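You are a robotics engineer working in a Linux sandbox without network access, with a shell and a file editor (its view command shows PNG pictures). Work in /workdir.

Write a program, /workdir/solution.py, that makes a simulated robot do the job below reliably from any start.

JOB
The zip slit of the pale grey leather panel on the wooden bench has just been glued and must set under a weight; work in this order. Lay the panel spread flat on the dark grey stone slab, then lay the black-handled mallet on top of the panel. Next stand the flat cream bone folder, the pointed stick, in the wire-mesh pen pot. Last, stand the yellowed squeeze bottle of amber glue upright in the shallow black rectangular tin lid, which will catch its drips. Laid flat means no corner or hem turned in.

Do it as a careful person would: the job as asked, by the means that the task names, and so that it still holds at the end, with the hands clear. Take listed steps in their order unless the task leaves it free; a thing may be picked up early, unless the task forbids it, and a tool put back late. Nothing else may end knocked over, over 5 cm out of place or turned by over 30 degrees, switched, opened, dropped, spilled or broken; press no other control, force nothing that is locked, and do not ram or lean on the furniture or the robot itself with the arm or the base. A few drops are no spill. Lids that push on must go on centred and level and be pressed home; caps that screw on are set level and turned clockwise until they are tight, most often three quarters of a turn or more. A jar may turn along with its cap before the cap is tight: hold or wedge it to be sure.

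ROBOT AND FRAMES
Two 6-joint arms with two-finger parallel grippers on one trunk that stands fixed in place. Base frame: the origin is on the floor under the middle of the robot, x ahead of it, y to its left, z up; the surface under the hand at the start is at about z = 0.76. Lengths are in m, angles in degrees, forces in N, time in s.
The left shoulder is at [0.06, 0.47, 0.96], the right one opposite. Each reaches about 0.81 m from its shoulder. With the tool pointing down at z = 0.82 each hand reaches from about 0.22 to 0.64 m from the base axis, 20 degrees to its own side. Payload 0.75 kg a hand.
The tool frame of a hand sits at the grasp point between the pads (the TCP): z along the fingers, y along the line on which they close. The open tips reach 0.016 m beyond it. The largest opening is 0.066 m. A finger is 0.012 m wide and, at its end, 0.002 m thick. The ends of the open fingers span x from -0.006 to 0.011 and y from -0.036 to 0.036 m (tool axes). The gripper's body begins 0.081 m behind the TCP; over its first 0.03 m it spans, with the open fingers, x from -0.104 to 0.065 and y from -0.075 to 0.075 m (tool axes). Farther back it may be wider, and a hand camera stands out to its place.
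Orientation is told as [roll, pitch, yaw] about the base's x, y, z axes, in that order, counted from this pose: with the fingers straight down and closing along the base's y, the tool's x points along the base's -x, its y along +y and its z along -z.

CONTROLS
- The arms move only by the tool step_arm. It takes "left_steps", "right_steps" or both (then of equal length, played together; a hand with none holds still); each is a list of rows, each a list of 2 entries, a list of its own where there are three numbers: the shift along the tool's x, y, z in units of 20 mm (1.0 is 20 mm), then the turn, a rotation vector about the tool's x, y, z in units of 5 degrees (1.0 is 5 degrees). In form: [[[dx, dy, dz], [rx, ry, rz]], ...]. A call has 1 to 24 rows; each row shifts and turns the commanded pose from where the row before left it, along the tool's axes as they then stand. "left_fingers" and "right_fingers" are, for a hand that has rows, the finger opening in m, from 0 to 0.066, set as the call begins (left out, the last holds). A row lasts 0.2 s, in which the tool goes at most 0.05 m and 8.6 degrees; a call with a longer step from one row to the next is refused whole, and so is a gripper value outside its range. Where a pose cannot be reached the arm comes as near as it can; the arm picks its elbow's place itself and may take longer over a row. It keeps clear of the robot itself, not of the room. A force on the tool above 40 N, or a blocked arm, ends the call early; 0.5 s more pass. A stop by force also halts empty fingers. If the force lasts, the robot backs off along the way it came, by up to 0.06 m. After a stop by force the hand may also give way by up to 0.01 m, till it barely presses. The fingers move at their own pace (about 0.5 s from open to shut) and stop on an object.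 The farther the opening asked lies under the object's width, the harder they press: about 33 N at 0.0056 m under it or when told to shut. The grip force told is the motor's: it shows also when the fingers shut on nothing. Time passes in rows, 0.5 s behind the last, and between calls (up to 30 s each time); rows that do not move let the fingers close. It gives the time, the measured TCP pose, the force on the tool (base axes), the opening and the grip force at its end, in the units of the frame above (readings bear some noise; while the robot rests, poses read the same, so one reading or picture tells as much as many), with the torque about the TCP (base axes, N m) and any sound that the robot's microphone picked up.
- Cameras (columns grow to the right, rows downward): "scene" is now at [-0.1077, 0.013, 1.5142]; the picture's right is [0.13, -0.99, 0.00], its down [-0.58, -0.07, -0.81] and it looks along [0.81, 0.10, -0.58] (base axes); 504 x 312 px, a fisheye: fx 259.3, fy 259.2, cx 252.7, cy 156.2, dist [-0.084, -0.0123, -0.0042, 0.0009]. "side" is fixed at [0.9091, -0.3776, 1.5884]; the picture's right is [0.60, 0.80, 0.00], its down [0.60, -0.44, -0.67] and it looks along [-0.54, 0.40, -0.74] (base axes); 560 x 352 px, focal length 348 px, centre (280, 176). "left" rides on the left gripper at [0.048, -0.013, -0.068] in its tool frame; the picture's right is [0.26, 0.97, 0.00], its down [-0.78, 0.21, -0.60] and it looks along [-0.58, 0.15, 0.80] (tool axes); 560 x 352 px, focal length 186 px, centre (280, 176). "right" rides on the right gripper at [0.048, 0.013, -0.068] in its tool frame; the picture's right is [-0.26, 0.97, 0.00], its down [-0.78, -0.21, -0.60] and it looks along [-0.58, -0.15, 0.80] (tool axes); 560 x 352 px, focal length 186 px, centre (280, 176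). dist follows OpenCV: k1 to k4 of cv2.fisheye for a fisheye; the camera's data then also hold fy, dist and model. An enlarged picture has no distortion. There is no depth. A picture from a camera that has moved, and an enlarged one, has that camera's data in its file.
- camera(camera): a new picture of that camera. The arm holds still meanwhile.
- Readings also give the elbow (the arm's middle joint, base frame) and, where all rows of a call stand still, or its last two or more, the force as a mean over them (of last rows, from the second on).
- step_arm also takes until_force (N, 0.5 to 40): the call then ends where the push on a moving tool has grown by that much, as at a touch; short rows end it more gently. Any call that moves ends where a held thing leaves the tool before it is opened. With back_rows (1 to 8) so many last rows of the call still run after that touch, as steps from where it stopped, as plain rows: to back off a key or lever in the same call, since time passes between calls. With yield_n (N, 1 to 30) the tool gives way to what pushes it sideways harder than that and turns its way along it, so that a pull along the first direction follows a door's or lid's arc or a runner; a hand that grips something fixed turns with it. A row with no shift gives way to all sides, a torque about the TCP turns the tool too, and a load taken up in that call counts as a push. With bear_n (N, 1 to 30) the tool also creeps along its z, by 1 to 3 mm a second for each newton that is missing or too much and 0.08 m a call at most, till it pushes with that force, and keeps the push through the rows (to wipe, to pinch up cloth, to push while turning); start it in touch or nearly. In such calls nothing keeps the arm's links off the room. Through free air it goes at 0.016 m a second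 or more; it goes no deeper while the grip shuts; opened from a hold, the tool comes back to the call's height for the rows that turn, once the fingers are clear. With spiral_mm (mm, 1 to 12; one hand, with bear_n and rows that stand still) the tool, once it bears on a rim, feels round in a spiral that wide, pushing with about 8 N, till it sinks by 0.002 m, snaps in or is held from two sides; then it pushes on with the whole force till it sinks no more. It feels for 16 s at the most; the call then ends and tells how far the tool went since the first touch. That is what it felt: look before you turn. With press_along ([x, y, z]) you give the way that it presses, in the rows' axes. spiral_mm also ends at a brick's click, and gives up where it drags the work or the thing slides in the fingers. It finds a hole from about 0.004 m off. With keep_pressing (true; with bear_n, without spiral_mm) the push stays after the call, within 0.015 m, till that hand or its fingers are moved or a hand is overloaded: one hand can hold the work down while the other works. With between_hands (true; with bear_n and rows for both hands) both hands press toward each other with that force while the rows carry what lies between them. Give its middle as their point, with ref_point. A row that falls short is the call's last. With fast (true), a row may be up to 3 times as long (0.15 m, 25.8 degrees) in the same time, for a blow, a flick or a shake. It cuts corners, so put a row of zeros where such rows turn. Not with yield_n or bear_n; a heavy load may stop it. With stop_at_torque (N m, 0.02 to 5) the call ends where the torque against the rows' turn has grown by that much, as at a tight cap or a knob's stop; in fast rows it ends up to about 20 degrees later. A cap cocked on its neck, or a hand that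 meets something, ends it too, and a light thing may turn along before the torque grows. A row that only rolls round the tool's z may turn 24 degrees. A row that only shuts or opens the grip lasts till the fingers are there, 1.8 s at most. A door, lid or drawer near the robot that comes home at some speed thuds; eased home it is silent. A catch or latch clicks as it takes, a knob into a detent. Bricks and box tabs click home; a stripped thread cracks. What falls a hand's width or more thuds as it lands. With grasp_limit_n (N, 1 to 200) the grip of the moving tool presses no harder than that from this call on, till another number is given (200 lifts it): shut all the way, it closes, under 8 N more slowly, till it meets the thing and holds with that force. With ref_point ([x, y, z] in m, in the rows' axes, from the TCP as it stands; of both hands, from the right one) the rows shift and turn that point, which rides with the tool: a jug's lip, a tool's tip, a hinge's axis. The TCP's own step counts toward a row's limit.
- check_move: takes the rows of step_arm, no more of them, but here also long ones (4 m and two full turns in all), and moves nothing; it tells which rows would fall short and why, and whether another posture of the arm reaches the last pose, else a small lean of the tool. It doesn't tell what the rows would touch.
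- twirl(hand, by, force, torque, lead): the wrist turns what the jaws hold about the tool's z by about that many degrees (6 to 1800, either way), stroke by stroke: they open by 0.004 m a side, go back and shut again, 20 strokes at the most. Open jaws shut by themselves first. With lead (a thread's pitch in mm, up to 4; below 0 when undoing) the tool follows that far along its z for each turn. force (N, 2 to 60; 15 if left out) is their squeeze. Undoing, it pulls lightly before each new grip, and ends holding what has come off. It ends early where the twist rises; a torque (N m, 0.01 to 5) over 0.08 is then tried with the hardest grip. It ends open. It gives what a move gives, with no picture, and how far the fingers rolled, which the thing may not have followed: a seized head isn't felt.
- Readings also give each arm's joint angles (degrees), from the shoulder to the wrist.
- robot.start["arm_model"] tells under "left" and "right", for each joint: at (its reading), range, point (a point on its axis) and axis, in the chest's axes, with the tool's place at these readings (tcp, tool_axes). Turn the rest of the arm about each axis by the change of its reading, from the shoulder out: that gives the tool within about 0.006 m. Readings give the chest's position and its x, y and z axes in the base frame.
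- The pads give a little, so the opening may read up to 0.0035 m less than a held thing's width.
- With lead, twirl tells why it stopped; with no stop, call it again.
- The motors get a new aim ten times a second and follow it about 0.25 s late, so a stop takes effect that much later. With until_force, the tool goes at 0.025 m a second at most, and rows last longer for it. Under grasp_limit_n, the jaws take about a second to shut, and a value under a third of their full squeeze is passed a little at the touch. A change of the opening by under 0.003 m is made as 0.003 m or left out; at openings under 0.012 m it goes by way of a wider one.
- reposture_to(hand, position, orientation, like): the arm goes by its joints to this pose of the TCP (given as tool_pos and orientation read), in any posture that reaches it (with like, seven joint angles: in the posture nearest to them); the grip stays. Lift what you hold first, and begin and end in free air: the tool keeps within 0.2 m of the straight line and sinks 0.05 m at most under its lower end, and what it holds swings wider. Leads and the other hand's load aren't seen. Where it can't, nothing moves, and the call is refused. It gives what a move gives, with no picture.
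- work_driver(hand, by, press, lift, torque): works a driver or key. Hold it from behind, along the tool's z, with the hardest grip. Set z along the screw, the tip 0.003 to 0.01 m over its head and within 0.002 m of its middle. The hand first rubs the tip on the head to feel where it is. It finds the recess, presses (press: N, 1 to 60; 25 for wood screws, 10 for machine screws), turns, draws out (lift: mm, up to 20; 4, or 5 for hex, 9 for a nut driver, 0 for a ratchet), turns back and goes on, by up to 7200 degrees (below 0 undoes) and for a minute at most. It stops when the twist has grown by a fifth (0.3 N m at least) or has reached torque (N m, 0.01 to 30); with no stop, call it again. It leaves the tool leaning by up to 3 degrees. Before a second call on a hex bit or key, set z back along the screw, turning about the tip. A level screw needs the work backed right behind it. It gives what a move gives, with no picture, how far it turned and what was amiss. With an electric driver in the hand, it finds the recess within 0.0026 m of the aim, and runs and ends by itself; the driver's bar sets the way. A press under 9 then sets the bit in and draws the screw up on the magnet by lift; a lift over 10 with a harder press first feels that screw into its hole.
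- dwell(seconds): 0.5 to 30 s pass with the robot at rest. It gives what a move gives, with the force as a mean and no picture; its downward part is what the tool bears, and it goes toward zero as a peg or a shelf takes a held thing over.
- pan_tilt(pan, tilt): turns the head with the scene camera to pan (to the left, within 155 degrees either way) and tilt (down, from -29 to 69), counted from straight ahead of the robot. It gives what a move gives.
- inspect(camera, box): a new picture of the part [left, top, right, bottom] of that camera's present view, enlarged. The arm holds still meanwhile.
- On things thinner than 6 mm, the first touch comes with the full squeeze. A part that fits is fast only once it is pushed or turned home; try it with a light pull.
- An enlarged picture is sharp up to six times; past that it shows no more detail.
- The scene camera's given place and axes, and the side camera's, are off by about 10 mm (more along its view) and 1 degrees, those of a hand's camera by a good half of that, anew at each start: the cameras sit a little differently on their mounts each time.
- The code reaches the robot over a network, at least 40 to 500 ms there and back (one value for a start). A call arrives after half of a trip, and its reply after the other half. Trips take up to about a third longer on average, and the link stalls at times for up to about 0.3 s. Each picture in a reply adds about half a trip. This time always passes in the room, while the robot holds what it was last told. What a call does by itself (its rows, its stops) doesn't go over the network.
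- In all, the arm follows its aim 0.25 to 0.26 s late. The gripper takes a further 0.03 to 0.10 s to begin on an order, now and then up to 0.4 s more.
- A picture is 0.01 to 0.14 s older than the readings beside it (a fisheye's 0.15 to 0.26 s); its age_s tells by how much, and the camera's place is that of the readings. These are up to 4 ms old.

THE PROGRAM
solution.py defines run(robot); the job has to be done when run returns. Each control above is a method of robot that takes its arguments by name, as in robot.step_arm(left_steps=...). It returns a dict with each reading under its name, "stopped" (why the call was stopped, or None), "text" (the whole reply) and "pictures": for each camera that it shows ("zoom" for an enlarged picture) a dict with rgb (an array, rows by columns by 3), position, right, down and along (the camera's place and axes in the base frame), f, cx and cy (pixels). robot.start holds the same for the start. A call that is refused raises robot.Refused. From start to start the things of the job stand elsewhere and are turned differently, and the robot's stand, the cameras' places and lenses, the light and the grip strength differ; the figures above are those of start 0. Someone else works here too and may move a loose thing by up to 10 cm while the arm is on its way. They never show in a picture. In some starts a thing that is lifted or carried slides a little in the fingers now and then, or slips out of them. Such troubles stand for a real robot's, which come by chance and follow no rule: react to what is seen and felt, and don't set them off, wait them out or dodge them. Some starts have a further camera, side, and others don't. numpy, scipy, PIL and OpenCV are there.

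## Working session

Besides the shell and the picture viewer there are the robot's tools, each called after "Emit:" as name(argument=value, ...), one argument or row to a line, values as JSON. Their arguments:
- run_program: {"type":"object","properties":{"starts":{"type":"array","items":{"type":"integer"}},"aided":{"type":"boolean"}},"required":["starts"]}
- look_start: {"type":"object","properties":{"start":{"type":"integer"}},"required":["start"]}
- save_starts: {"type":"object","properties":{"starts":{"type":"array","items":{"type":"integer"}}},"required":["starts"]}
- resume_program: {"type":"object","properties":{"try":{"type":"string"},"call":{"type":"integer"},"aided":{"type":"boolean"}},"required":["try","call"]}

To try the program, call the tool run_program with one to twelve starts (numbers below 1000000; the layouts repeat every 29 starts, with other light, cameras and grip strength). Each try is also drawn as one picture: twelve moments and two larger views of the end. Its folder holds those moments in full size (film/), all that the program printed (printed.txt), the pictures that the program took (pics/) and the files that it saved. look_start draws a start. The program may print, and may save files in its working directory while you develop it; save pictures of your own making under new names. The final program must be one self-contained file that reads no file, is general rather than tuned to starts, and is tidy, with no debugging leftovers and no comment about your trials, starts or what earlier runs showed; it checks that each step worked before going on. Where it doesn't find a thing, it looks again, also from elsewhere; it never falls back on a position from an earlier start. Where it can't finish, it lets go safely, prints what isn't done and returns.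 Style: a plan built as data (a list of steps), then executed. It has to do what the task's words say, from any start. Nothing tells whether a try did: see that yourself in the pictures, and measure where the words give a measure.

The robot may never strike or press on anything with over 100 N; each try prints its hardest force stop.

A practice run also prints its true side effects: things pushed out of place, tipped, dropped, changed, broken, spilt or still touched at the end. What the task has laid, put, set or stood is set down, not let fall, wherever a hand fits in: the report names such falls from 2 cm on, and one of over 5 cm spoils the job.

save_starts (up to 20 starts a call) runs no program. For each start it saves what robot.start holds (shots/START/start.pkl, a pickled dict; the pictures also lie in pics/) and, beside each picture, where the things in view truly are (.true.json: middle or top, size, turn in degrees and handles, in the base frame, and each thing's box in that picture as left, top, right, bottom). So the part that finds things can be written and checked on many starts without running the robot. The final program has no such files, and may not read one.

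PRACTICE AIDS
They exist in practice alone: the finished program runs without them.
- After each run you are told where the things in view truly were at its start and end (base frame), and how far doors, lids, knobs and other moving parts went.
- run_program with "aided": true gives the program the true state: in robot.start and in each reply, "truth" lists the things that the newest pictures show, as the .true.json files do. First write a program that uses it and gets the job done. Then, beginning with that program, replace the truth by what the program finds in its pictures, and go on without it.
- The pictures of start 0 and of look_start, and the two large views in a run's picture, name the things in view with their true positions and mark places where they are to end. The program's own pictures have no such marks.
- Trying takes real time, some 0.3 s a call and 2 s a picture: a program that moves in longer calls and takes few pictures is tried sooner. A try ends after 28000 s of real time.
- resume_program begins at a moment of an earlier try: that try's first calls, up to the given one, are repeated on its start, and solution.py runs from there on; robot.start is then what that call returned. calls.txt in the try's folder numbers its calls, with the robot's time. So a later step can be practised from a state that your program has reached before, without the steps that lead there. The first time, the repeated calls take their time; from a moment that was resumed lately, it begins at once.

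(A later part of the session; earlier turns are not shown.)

View /workdir/dev/e2.png

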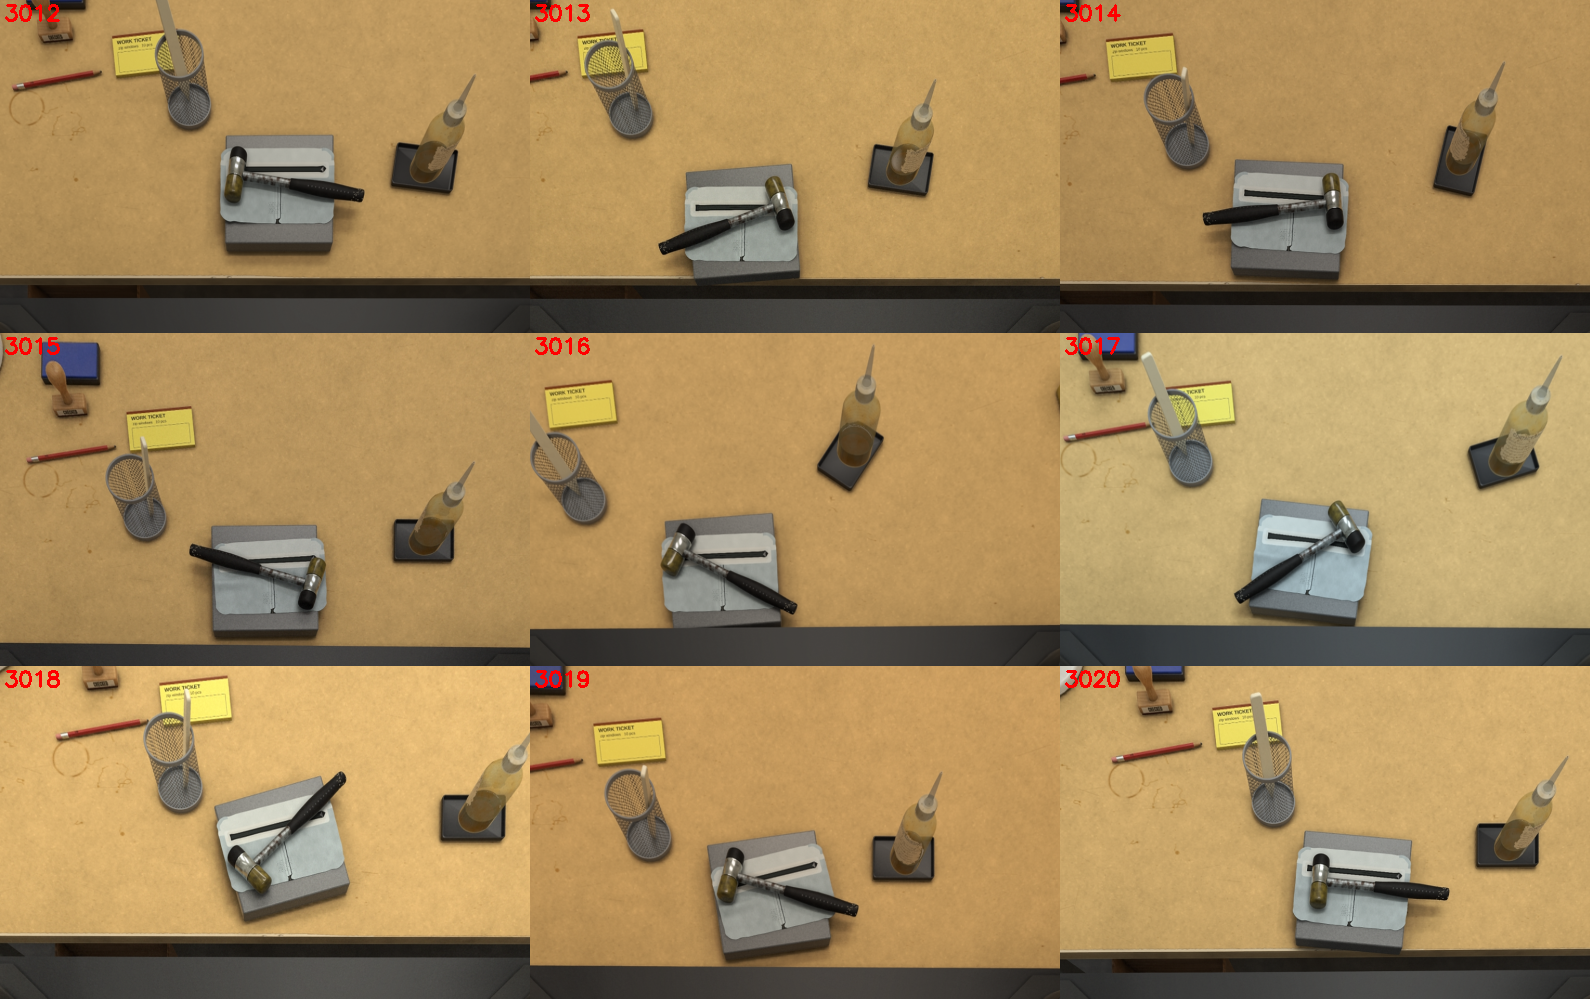

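View /workdir/dev/e3.png

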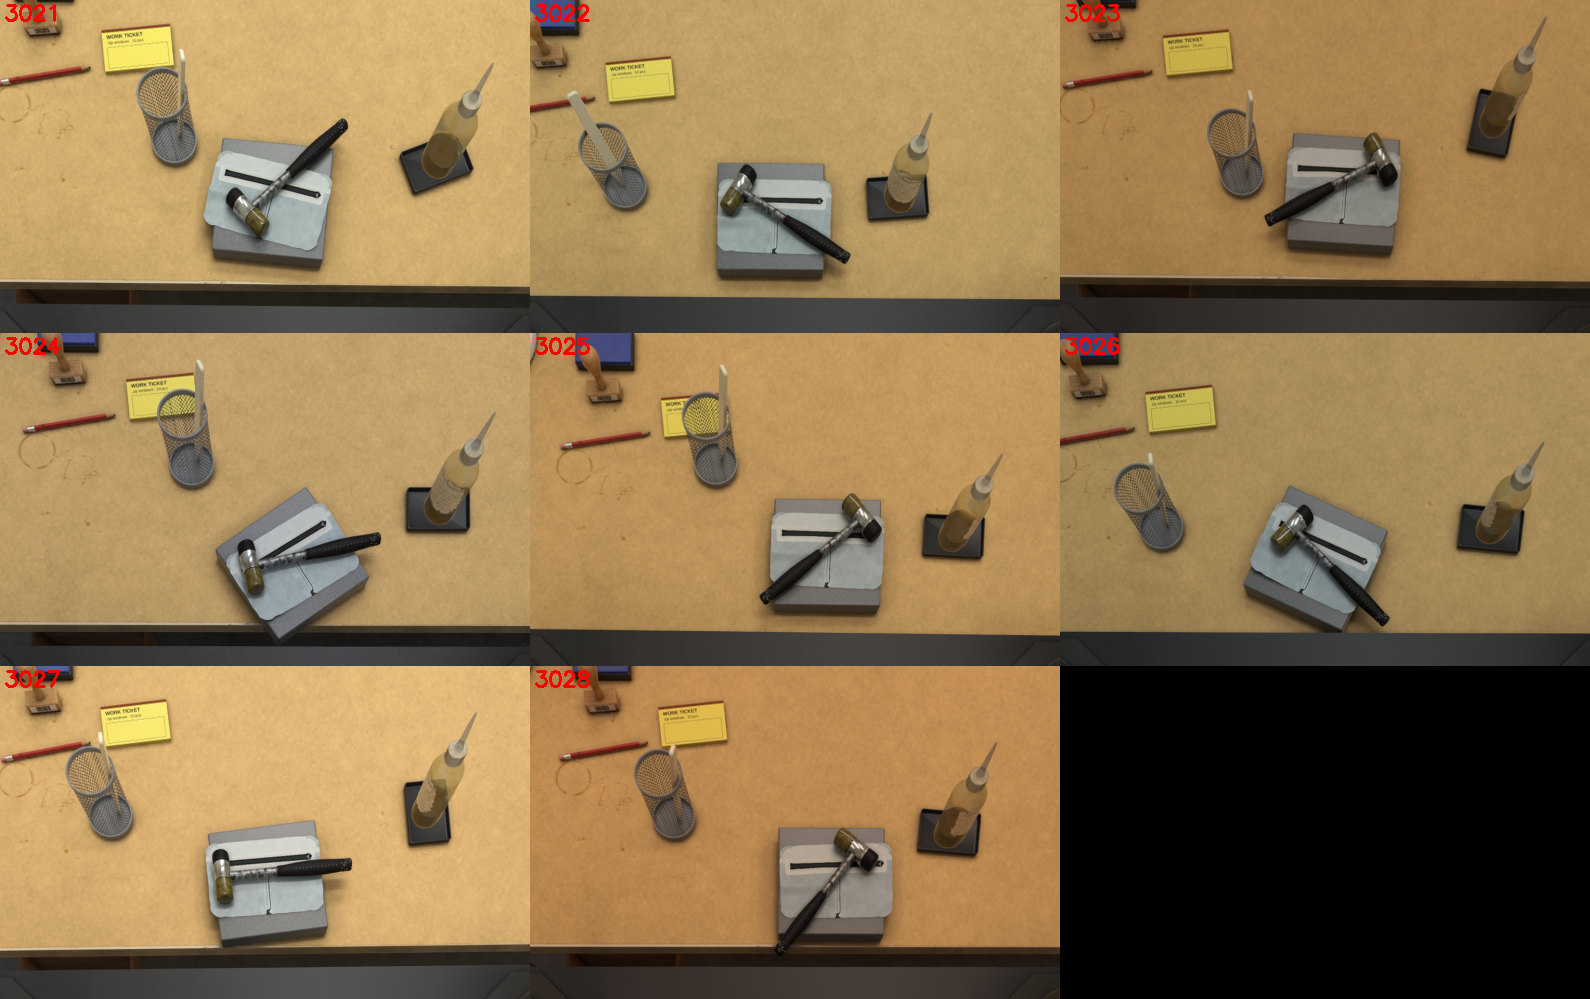

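```bash
cd /workdir && for s in 056_start3007 057_start3013 057_start3017 058_start3026; do echo "== $s"; grep -n -i -B2 -A1 "limit\b.*40\|passed its limit\|40 N" runs/$s/calls.txt | cut -c1-220 | head -30; done; head -5 runs/057_start3013/calls.txt | cut -c1-250; grep -n "bear_n\|PRESS" solution.py
```

```text
== 056_start3007
== 057_start3013
== 057_start3017
== 058_start3026
1 1.3 s pan_tilt
2 2.4 s dwell
3 2.4 s camera
4 8.1 s step_arm
5 9.6 s step_arm
1536:        arm.move((target * grip).at_height(arm.pose.p[2]), step=0.004, turn=2, bear_n=4)
```

```bash
cd /workdir && grep -n "open(\|pickle\|truth\|imwrite\|\.save(\|np.load\|import " solution.py; grep -n -i "start [0-9]\|trial\|debug\|earlier run" solution.py; tail -75 solution.py
```

```text
8:from collections import namedtuple
9:from heapq import heappop, heappush
10:from itertools import islice, product
12:import cv2
13:import numpy as np
14:from scipy.ndimage import gaussian_filter1d
15:from scipy.optimize import least_squares
16:from scipy.spatial import ConvexHull
17:from scipy.spatial.transform import Rotation
    def gap_after(shift):
        return clearance(as_balls(source.shifted(shift).apply(FOLDER.skin)), obstacles)

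    for shift in lattice(0.06, 0.015, *LEVEL_AXES):
        if min(gap_after(shift / 2), gap_after(shift)) > min(gap_after(0), 0.01):
            costs = [cost for cost, _, _ in job.holds(FOLDER, source.shifted(shift))]
            if costs:
                targets.append((min(costs) + 500 * np.linalg.norm(shift), source.shifted(shift)))
    job.slide(FOLDER, FOLDER.corners[:, 2].max() * UP, [90], targets)


def stand_folder(job):
    if not job.holds(FOLDER, job.scene[FOLDER]):
        return free_folder(job)
    targets = [(6 * lean, leaning_folder(yaw, lean, gap=0.004).shifted(0.003 * UP))
               for yaw in range(0, 360, 15) for lean in (10, 14, 24)]
    return job.move_thing(FOLDER, POT, targets, hover=0.12)


def stand_bottle(job):
    targets = [(0, level([0, 0, FLOOR_THICKNESS], yaw)) for yaw in range(0, 360, 15)]
    job.move_thing(BOTTLE, LID, targets)


def bottle_is_in_lid(scene):
    return scene.inset(LID, scene[BOTTLE].p) > 0.03


# ---------------------------------------------------------------- the plan

Step = namedtuple("Step", "what things do check")

PLAN = [
    Step("bring the panel onto the slab", (PANEL, SLAB), pull_panel_onto_slab, panel_is_on_slab),
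    Step("spread the panel flat on the slab", (PANEL, SLAB), centre_panel, panel_lies_flat),
    Step("lay the mallet on the panel", (MALLET, PANEL), lay_mallet, mallet_is_on_panel),
    Step("stand the folder in the pen pot", (FOLDER, POT), stand_folder, Scene.folder_is_in_pot),
    Step("stand the glue bottle in the tin lid", (BOTTLE, LID), stand_bottle, bottle_is_in_lid),
]
ATTEMPTS = 8


def is_done(job, step):
    return all(thing in job.scene.poses for thing in step.things) and step.check(job.scene)


def attempt(job, what, action):
    """Whether an action ran to its end; a trouble that cut it short is printed."""
    try:
        action(job)
    except job.troubles as trouble:
        print(f"While trying to {what}: {trouble}.")
        return False
    return True


def carry_out(job, step):
    """Tries a step till a look with empty hands shows it done."""
    for _ in range(ATTEMPTS):
        if is_done(job, step):
            break
        for action in step.do, Job.put_back, Job.let_go, Job.rest:
            attempt(job, step.what, action)
        attempt(job, step.what, lambda job: job.look(step.things))
    return is_done(job, step)


def run(robot):
    job = Job(robot)
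    if any(attempt(job, "get ready", Job.get_ready) for _ in range(2)):
        for step in PLAN:
            if not carry_out(job, step):
                break
    left = [step.what for step in PLAN if not is_done(job, step)]
    print("Not done: " + "; ".join(left) + "." if left else "The job is done.")
```

```bash
cd /workdir && sed -n 1395,1660p solution.py
```

```text
        if not move:
            raise Failed(f"there is no clear way for the {self.thing.name}")
        self.arm.follow(move.route)
        self.track()
        return move.target

    def set_down(self, target):
        """Lowers the thing till it bears on its ground, and lets go."""
        self.look()
        arm, goal = self.arm, target * self.grip
        for height, step in ((0.016, 0.008), (0.006, 0.004), (-0.002, 0.002)):
            arm.move(goal.shifted(height * UP), step=step, turn=3)
        if arm.pose.p[2] > goal.p[2] + 0.002:
            arm.move(goal, step=0.002)
        if standoff(self.thing, self.grip):
            arm.fingers(SNUG[self.thing])
            arm.move(goal.backed(standoff(self.thing, self.grip)))
        arm.fingers(OPENING[self.thing])
        self.scene.poses[self.thing] = target
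        arm.move(goal.backed(APPROACH), step=0.015)


# x and y (to the hand's own side) of the places from which the hands look for what the head misses
LOOKOUTS = [(0.32, 0.3), (0.5, 0.3), (0.45, 0.08), (0.3, 0.08)]


class Job:
    """The arms, the cameras and what they have seen, with the moves that all steps share."""

    def __init__(self, robot):
        self.arms = [Arm(robot, side) for side in ("left", "right")]
        self.eyes = Eyes(robot, self.arms)
        self.scene = Scene(self.arms, self.eyes)
        self.troubles = (Failed, robot.Refused, cv2.error, ValueError)
        self.load = None

    def travel(self, arm, goal, opening=None):
        arm.follow(empty_route(arm, arm.pose, goal, self.scene.poses), opening=opening)

    def rest(self):
        for arm in self.arms:
            if arm.pose.gap(rest_pose(arm))[0] > 0.04:
                self.travel(arm, rest_pose(arm))

    def look(self, needed):
        """Surveys the bench; what is needed and not seen is sought with the hands' cameras."""
        scene = self.scene
        scene.survey()
        for arm, (x, y) in product(self.arms, LOOKOUTS):
            missing = [thing for thing in needed if thing not in scene.poses]
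            if missing:
                self.travel(arm, Pose([x, y * arm.sign, 1.0], FINGERS_DOWN), FULL_OPEN)
                view = self.eyes.hand(arm)
                for thing in missing:
                    scene.search(thing, view, scene.bench & Grid.within(view.pose.p, 0.4))
                self.rest()

    def get_ready(self):
        calibrate(self.arms, self.eyes)
        self.look(THINGS)

    def free_spots(self, thing, near):
        """Places of bare bench with room for a thing, the nearest first."""
        wood = cv2.medianBlur(np.uint8(bare_wood(self.scene.top_view.rgb)), 7)
        room = cv2.distanceTransform(wood, cv2.DIST_L2, 3) * Grid.CELL
        wanted = np.linalg.norm(thing.corners[:, :2], axis=1).max() + 0.02
        spots = Grid.places(30 * np.argwhere(room[::30, ::30] > wanted)[:, ::-1])
        return sorted(spots, key=lambda spot: np.linalg.norm(spot - near))

    def put_back(self):
        """Sets down what a hand still holds: where it came from, or on a free spot nearby."""
        load, self.load = self.load, None
        if load and load.arm.holding:
            places = [load.origin] + [Pose(spot, load.origin.R)
                                      for spot in self.free_spots(load.thing, load.origin.p)[:20]]
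            targets = [(1000 * load.origin.gap(place)[0], place)
                       for place in places if self.scene.has_room(load.thing, place)]
            load.set_down(load.carry(targets, LIFT))

    def let_go(self):
        """Lowers whatever is still held till it touches, and opens the hand."""
        for arm in self.arms:
            if arm.holding:
                arm.play(rows_between(arm.pose, arm.pose.at_height(BENCH_Z + 0.03)), until_force=25)
                arm.fingers(arm.opening + 0.02)

    def holds(self, thing, source):
        obstacles = self.scene.without(thing, PANEL)
        return holds_on(self.arms, source, GRIPS[thing], SNUG[thing], obstacles)

    def plan_move(self, thing, source, targets, hover):
        lifted = source.shifted(LIFT * UP)
        return best_move(self.scene, thing, self.holds(thing, source), lifted, targets, hover)

    def plan_relay(self, thing, targets, hover):
        """A move to a free spot from which the thing can then be taken to a target."""
        source = self.scene[thing]
        spots = self.free_spots(thing, (source.p + targets[0][1].p) / 2)
        for spot in spots[:40] if self.holds(thing, source) else []:
            good = [yaw for yaw in range(0, thing.period, 30)
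                    if self.plan_move(thing, level(spot, yaw), targets, hover)]
            stops = [(0, level(spot, yaw)) for yaw in range(0, 360, 15)
                     if yaw % thing.period in good]
            move = stops and self.plan_move(thing, source, stops, LIFT)
            if move:
                return move
        raise Failed(f"the {thing.name} is out of reach")

    def plan_touch(self, thing, spot, yaws, targets):
        """The arm, grip and target for moving a flat thing with both fingertips on it at a spot."""
        opening, source = OPENING[thing], self.scene[thing]
        grips = [(3 * cost, level(spot, yaw) * grip) for yaw in yaws
                 for cost, grip in low_grips([0, 0, 0], opening, 0, TOUCH_PITCHES)]
        obstacles = self.scene.without(thing, SLAB if thing is PANEL else PANEL)
        holds = holds_on(self.arms, source, grips, opening, obstacles)
        for _, *move in placings(holds, source, targets, opening, obstacles):
            return move
        raise Failed(f"the {thing.name} is out of reach")

    def reach_for(self, arm, thing, grip, short):
        """Brings the open hand to its grip, watching on the way that the thing stays in place."""
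        goal = (self.scene[thing] * grip).backed(APPROACH)
        route = empty_route(arm, arm.pose, goal, self.scene.poses)
        near = [pose for pose in route if pose.gap(goal)[0] < 0.13]
        for leg in route[:-len(near)], near[:len(near) // 2], near[len(near) // 2:]:
            arm.follow(leg, opening=OPENING[thing])
            self.scene.confirm(thing, arm)
        arm.move((self.scene[thing] * grip).backed(0.032), step=0.012)
        arm.move((self.scene.confirm(thing, arm) * grip).backed(0.012), step=0.012)
        goal = (self.scene[thing] * grip).backed(short)
        arm.move(goal.backed(0.004), step=0.004)
        for _ in range(3):
            arm.move(goal, step=0.002)
            if abs((goal.p - arm.pose.p) @ goal.R[:, 2]) < 0.0018 or arm.force[2] > 10:
                break

    def slide(self, thing, spot, yaws, targets):
        """Slides a flat thing under two fingertips to the best of the costed targets."""
        arm, grip, target = self.plan_touch(thing, spot, yaws, targets)
        self.reach_for(arm, thing, grip, short=0.001)
        arm.press(12)
        arm.move((target * grip).at_height(arm.pose.p[2]), step=0.004, turn=2, bear_n=4)
        arm.move(arm.pose.backed(APPROACH), step=0.015)

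    def pick_up(self, arm, thing, grip):
        self.reach_for(arm, thing, grip, short=standoff(thing, grip))
        if standoff(thing, grip):
            arm.fingers(SNUG[thing])
            arm.move(self.scene[thing] * grip, step=0.002)
        arm.fingers(SHUT[thing])
        if not arm.holding:
            arm.misses.append(self.scene[thing] * grip)
        self.load = Load(self.scene, arm, thing, grip)
        self.load.lift()
        return self.load

    def move_thing(self, thing, base, targets, hover=LIFT):
        """Takes a thing to the best of the targets, which are costed poses in the axes of base."""
        scene = self.scene

        def placed():
            return [(cost, scene[base] * target) for cost, target in targets]

        direct = self.plan_move(thing, scene[thing], placed(), hover)
        move = direct or self.plan_relay(thing, placed(), hover)
        load = self.pick_up(move.arm, thing, move.grip)
        scene.survey(held=thing)
        if not direct:
            return load.set_down(load.carry([(0, move.target)], LIFT))
        target = load.carry(placed(), hover)
        if not scene.has_stayed(base, move.arm):
            load.carry([(0, load.origin)], LIFT)
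            scene.survey(held=thing)
            target = load.carry(placed(), hover)
        return load.set_down(target)


# ---------------------------------------------------------------- the panel

# Height, distance still to go and length of a row, for each leg on which the panel is laid down
LAYING_LEGS = [(0.065, 0.12, 0.012), (0.035, 0.03, 0.012), (0.02, 0, 0.008), (0.004, 0, 0.008)]
UNFOLDING_LEGS = [(0.2, 0.12, 0.015), (0.16, 0.16, 0.015), (0.1, 0.1, 0.012), *LAYING_LEGS[1:]]


def panel_target(scene):
    """The middle of the slab, along the side of it that is nearest to the panel's own bearing."""
    yaw = bearing(scene[PANEL].R[:, 0])
    yaw += wrap(bearing(scene[SLAB].R[:, 0]) - yaw, 90)
    return level(scene[SLAB].p, yaw).at_height(SLAB_TOP)


def pull_panel_onto_slab(job):
    """Pinches up the end nearer the slab and draws it across, so that the rest trails flat."""
    scene = job.scene
    slab = scene[SLAB].at_height(SLAB_TOP)
    end = np.sign(scene[PANEL].inverse().apply(slab.p)[0])
    spots = [PINCH_SPOT * (share * end, 1, 1) for share in (1, 1.1, 0.85, 0.7, 0.55)]
    spot = max(spots, key=lambda spot: min(abs(scene.inset(SLAB, scene[PANEL].apply(spot))), 0.016))
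    course = bearing(slab.p - scene[PANEL].apply(-spot))
    targets = []
    for yaw, pitch, short in product(range(0, 360, 90), TOUCH_PITCHES, (0, 0.02, 0.04)):
        target = slab * level([0, 0, 0], yaw) * Pose([-end * short, 0, 0])
        swerve = abs(wrap(bearing(end * target.R[:, 0]) - course))
        targets.append((2 * swerve + abs(pitch) + 1000 * short,
                        turned_about(target, target.apply(spot), pitch * target.R[:, 1])))
    arm, grip, target = job.plan_touch(PANEL, spot, [0], targets)

    job.reach_for(arm, PANEL, grip, short=0.001)
    if not scene.has_stayed(SLAB, arm):
        raise Moved("the slab is no longer where it was")
    pinch_up(job, arm, grip)
    goal, ahead = target * grip, heading(bearing(end * target.R[:, 0]))
    hang_free = scene.inset(SLAB, scene[PANEL].p) > 0 or not scene.support[PANEL]
    for height, to_go, step in UNFOLDING_LEGS if hang_free else LAYING_LEGS:
        arm.check_hold(PANEL)
        arm.move(raised(arm, goal.shifted(height * UP - to_go * ahead), 0), step=step, turn=4)
    arm.fingers(OPENING[PANEL])
    smooth_crease(arm, goal)


def pinch_up(job, arm, grip):
    """Gathers a fold between the fingertips and raises the panel by it."""
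    pinch = job.scene[PANEL] * grip
    arm.press(25)
    arm.fingers(0.0)
    try:
        for _ in range(2):
            arm.move(pinch.at_height(SLAB_TOP + 0.09), step=0.012)
        arm.check_hold(PANEL)
    except Failed:
        if not arm.holding:
            even_out(job, arm, pinch, grip)
        raise


def even_out(job, arm, pinch, grip):
    """Sees which fingertip dragged the panel in a missed pinch; that one bears less from now on."""
    job.rest()
    job.look([PANEL])
    slid = (pinch.inverse() * job.scene[PANEL] * grip).p[1]
    lean = np.interp(slid, (-0.02, 0.02), (-0.55, 0.55))
    arm.plumb = arm.plumb + np.radians(lean) * pinch.R[:, 1]


def smooth_crease(arm, pinch):
    """Presses down the ridge that the pinch has left, with the shut fingertips."""
    arm.move(pinch.shifted(0.025 * UP), step=0.015)
    arm.fingers(0.004)
    arm.move(pinch.shifted(0.012 * UP), step=0.006)
    arm.move(pinch.shifted(0.001 * UP), step=0.003)
    arm.press(18)
    arm.move(pinch.backed(APPROACH), step=0.015)


def panel_is_on_slab(scene):
    open_out = mallet_is_on_panel(scene) or scene.face_shows_all_round()
    return open_out and scene.inset(SLAB, scene[PANEL].p) > 0.04


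def centre_panel(job):
    job.slide(PANEL, PINCH_SPOT * (0, 1, 1), [0, 45, 90, 135], [(0, panel_target(job.scene))])


def panel_lies_flat(scene):
    distance, angle = scene[PANEL].gap(panel_target(scene))
    slack = 2 if mallet_is_on_panel(scene) else 1
```

View /workdir/runs/057_start3013/film.png

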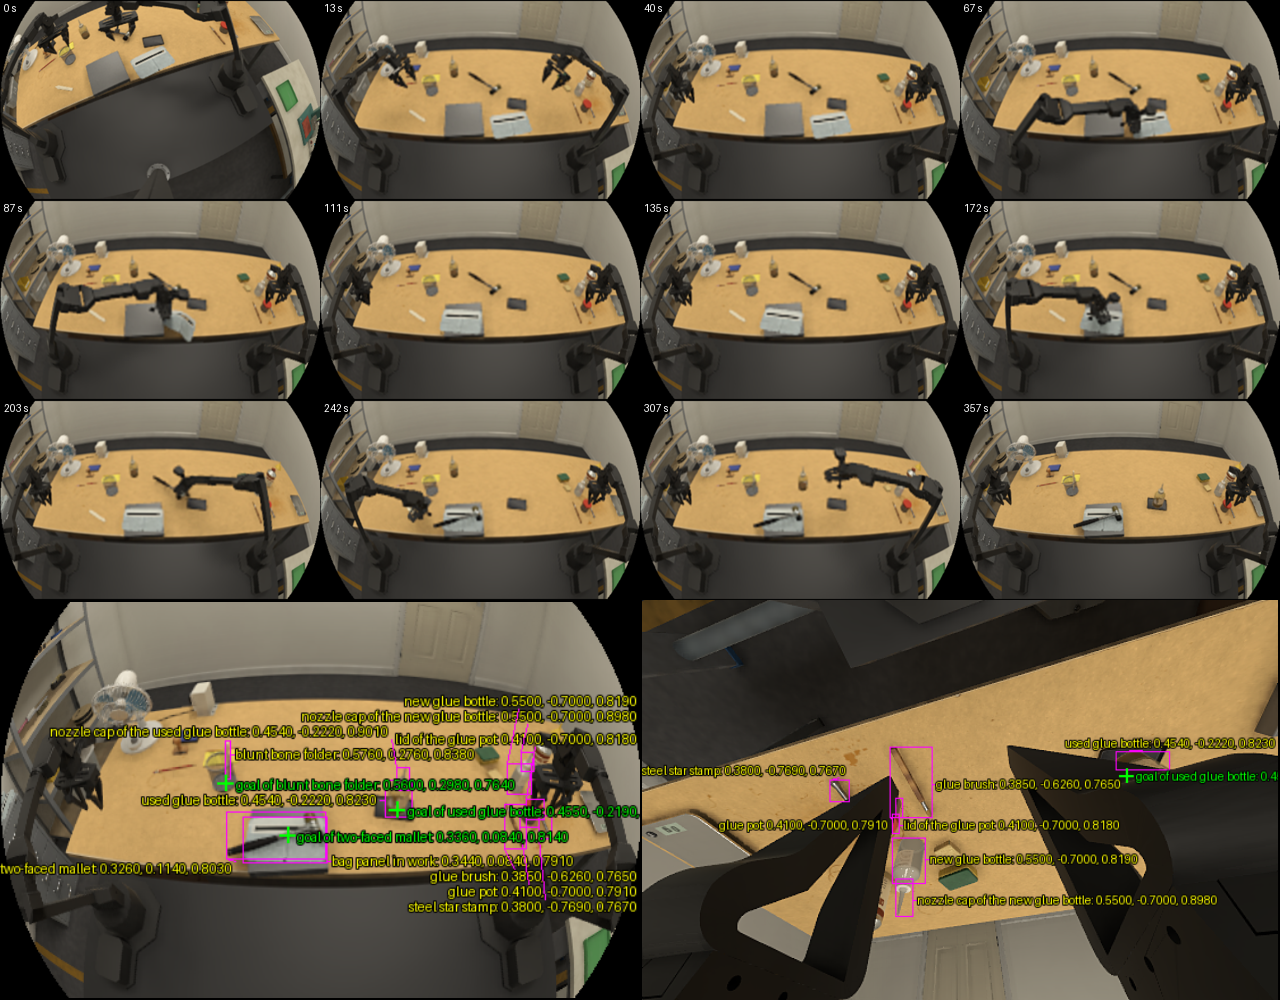

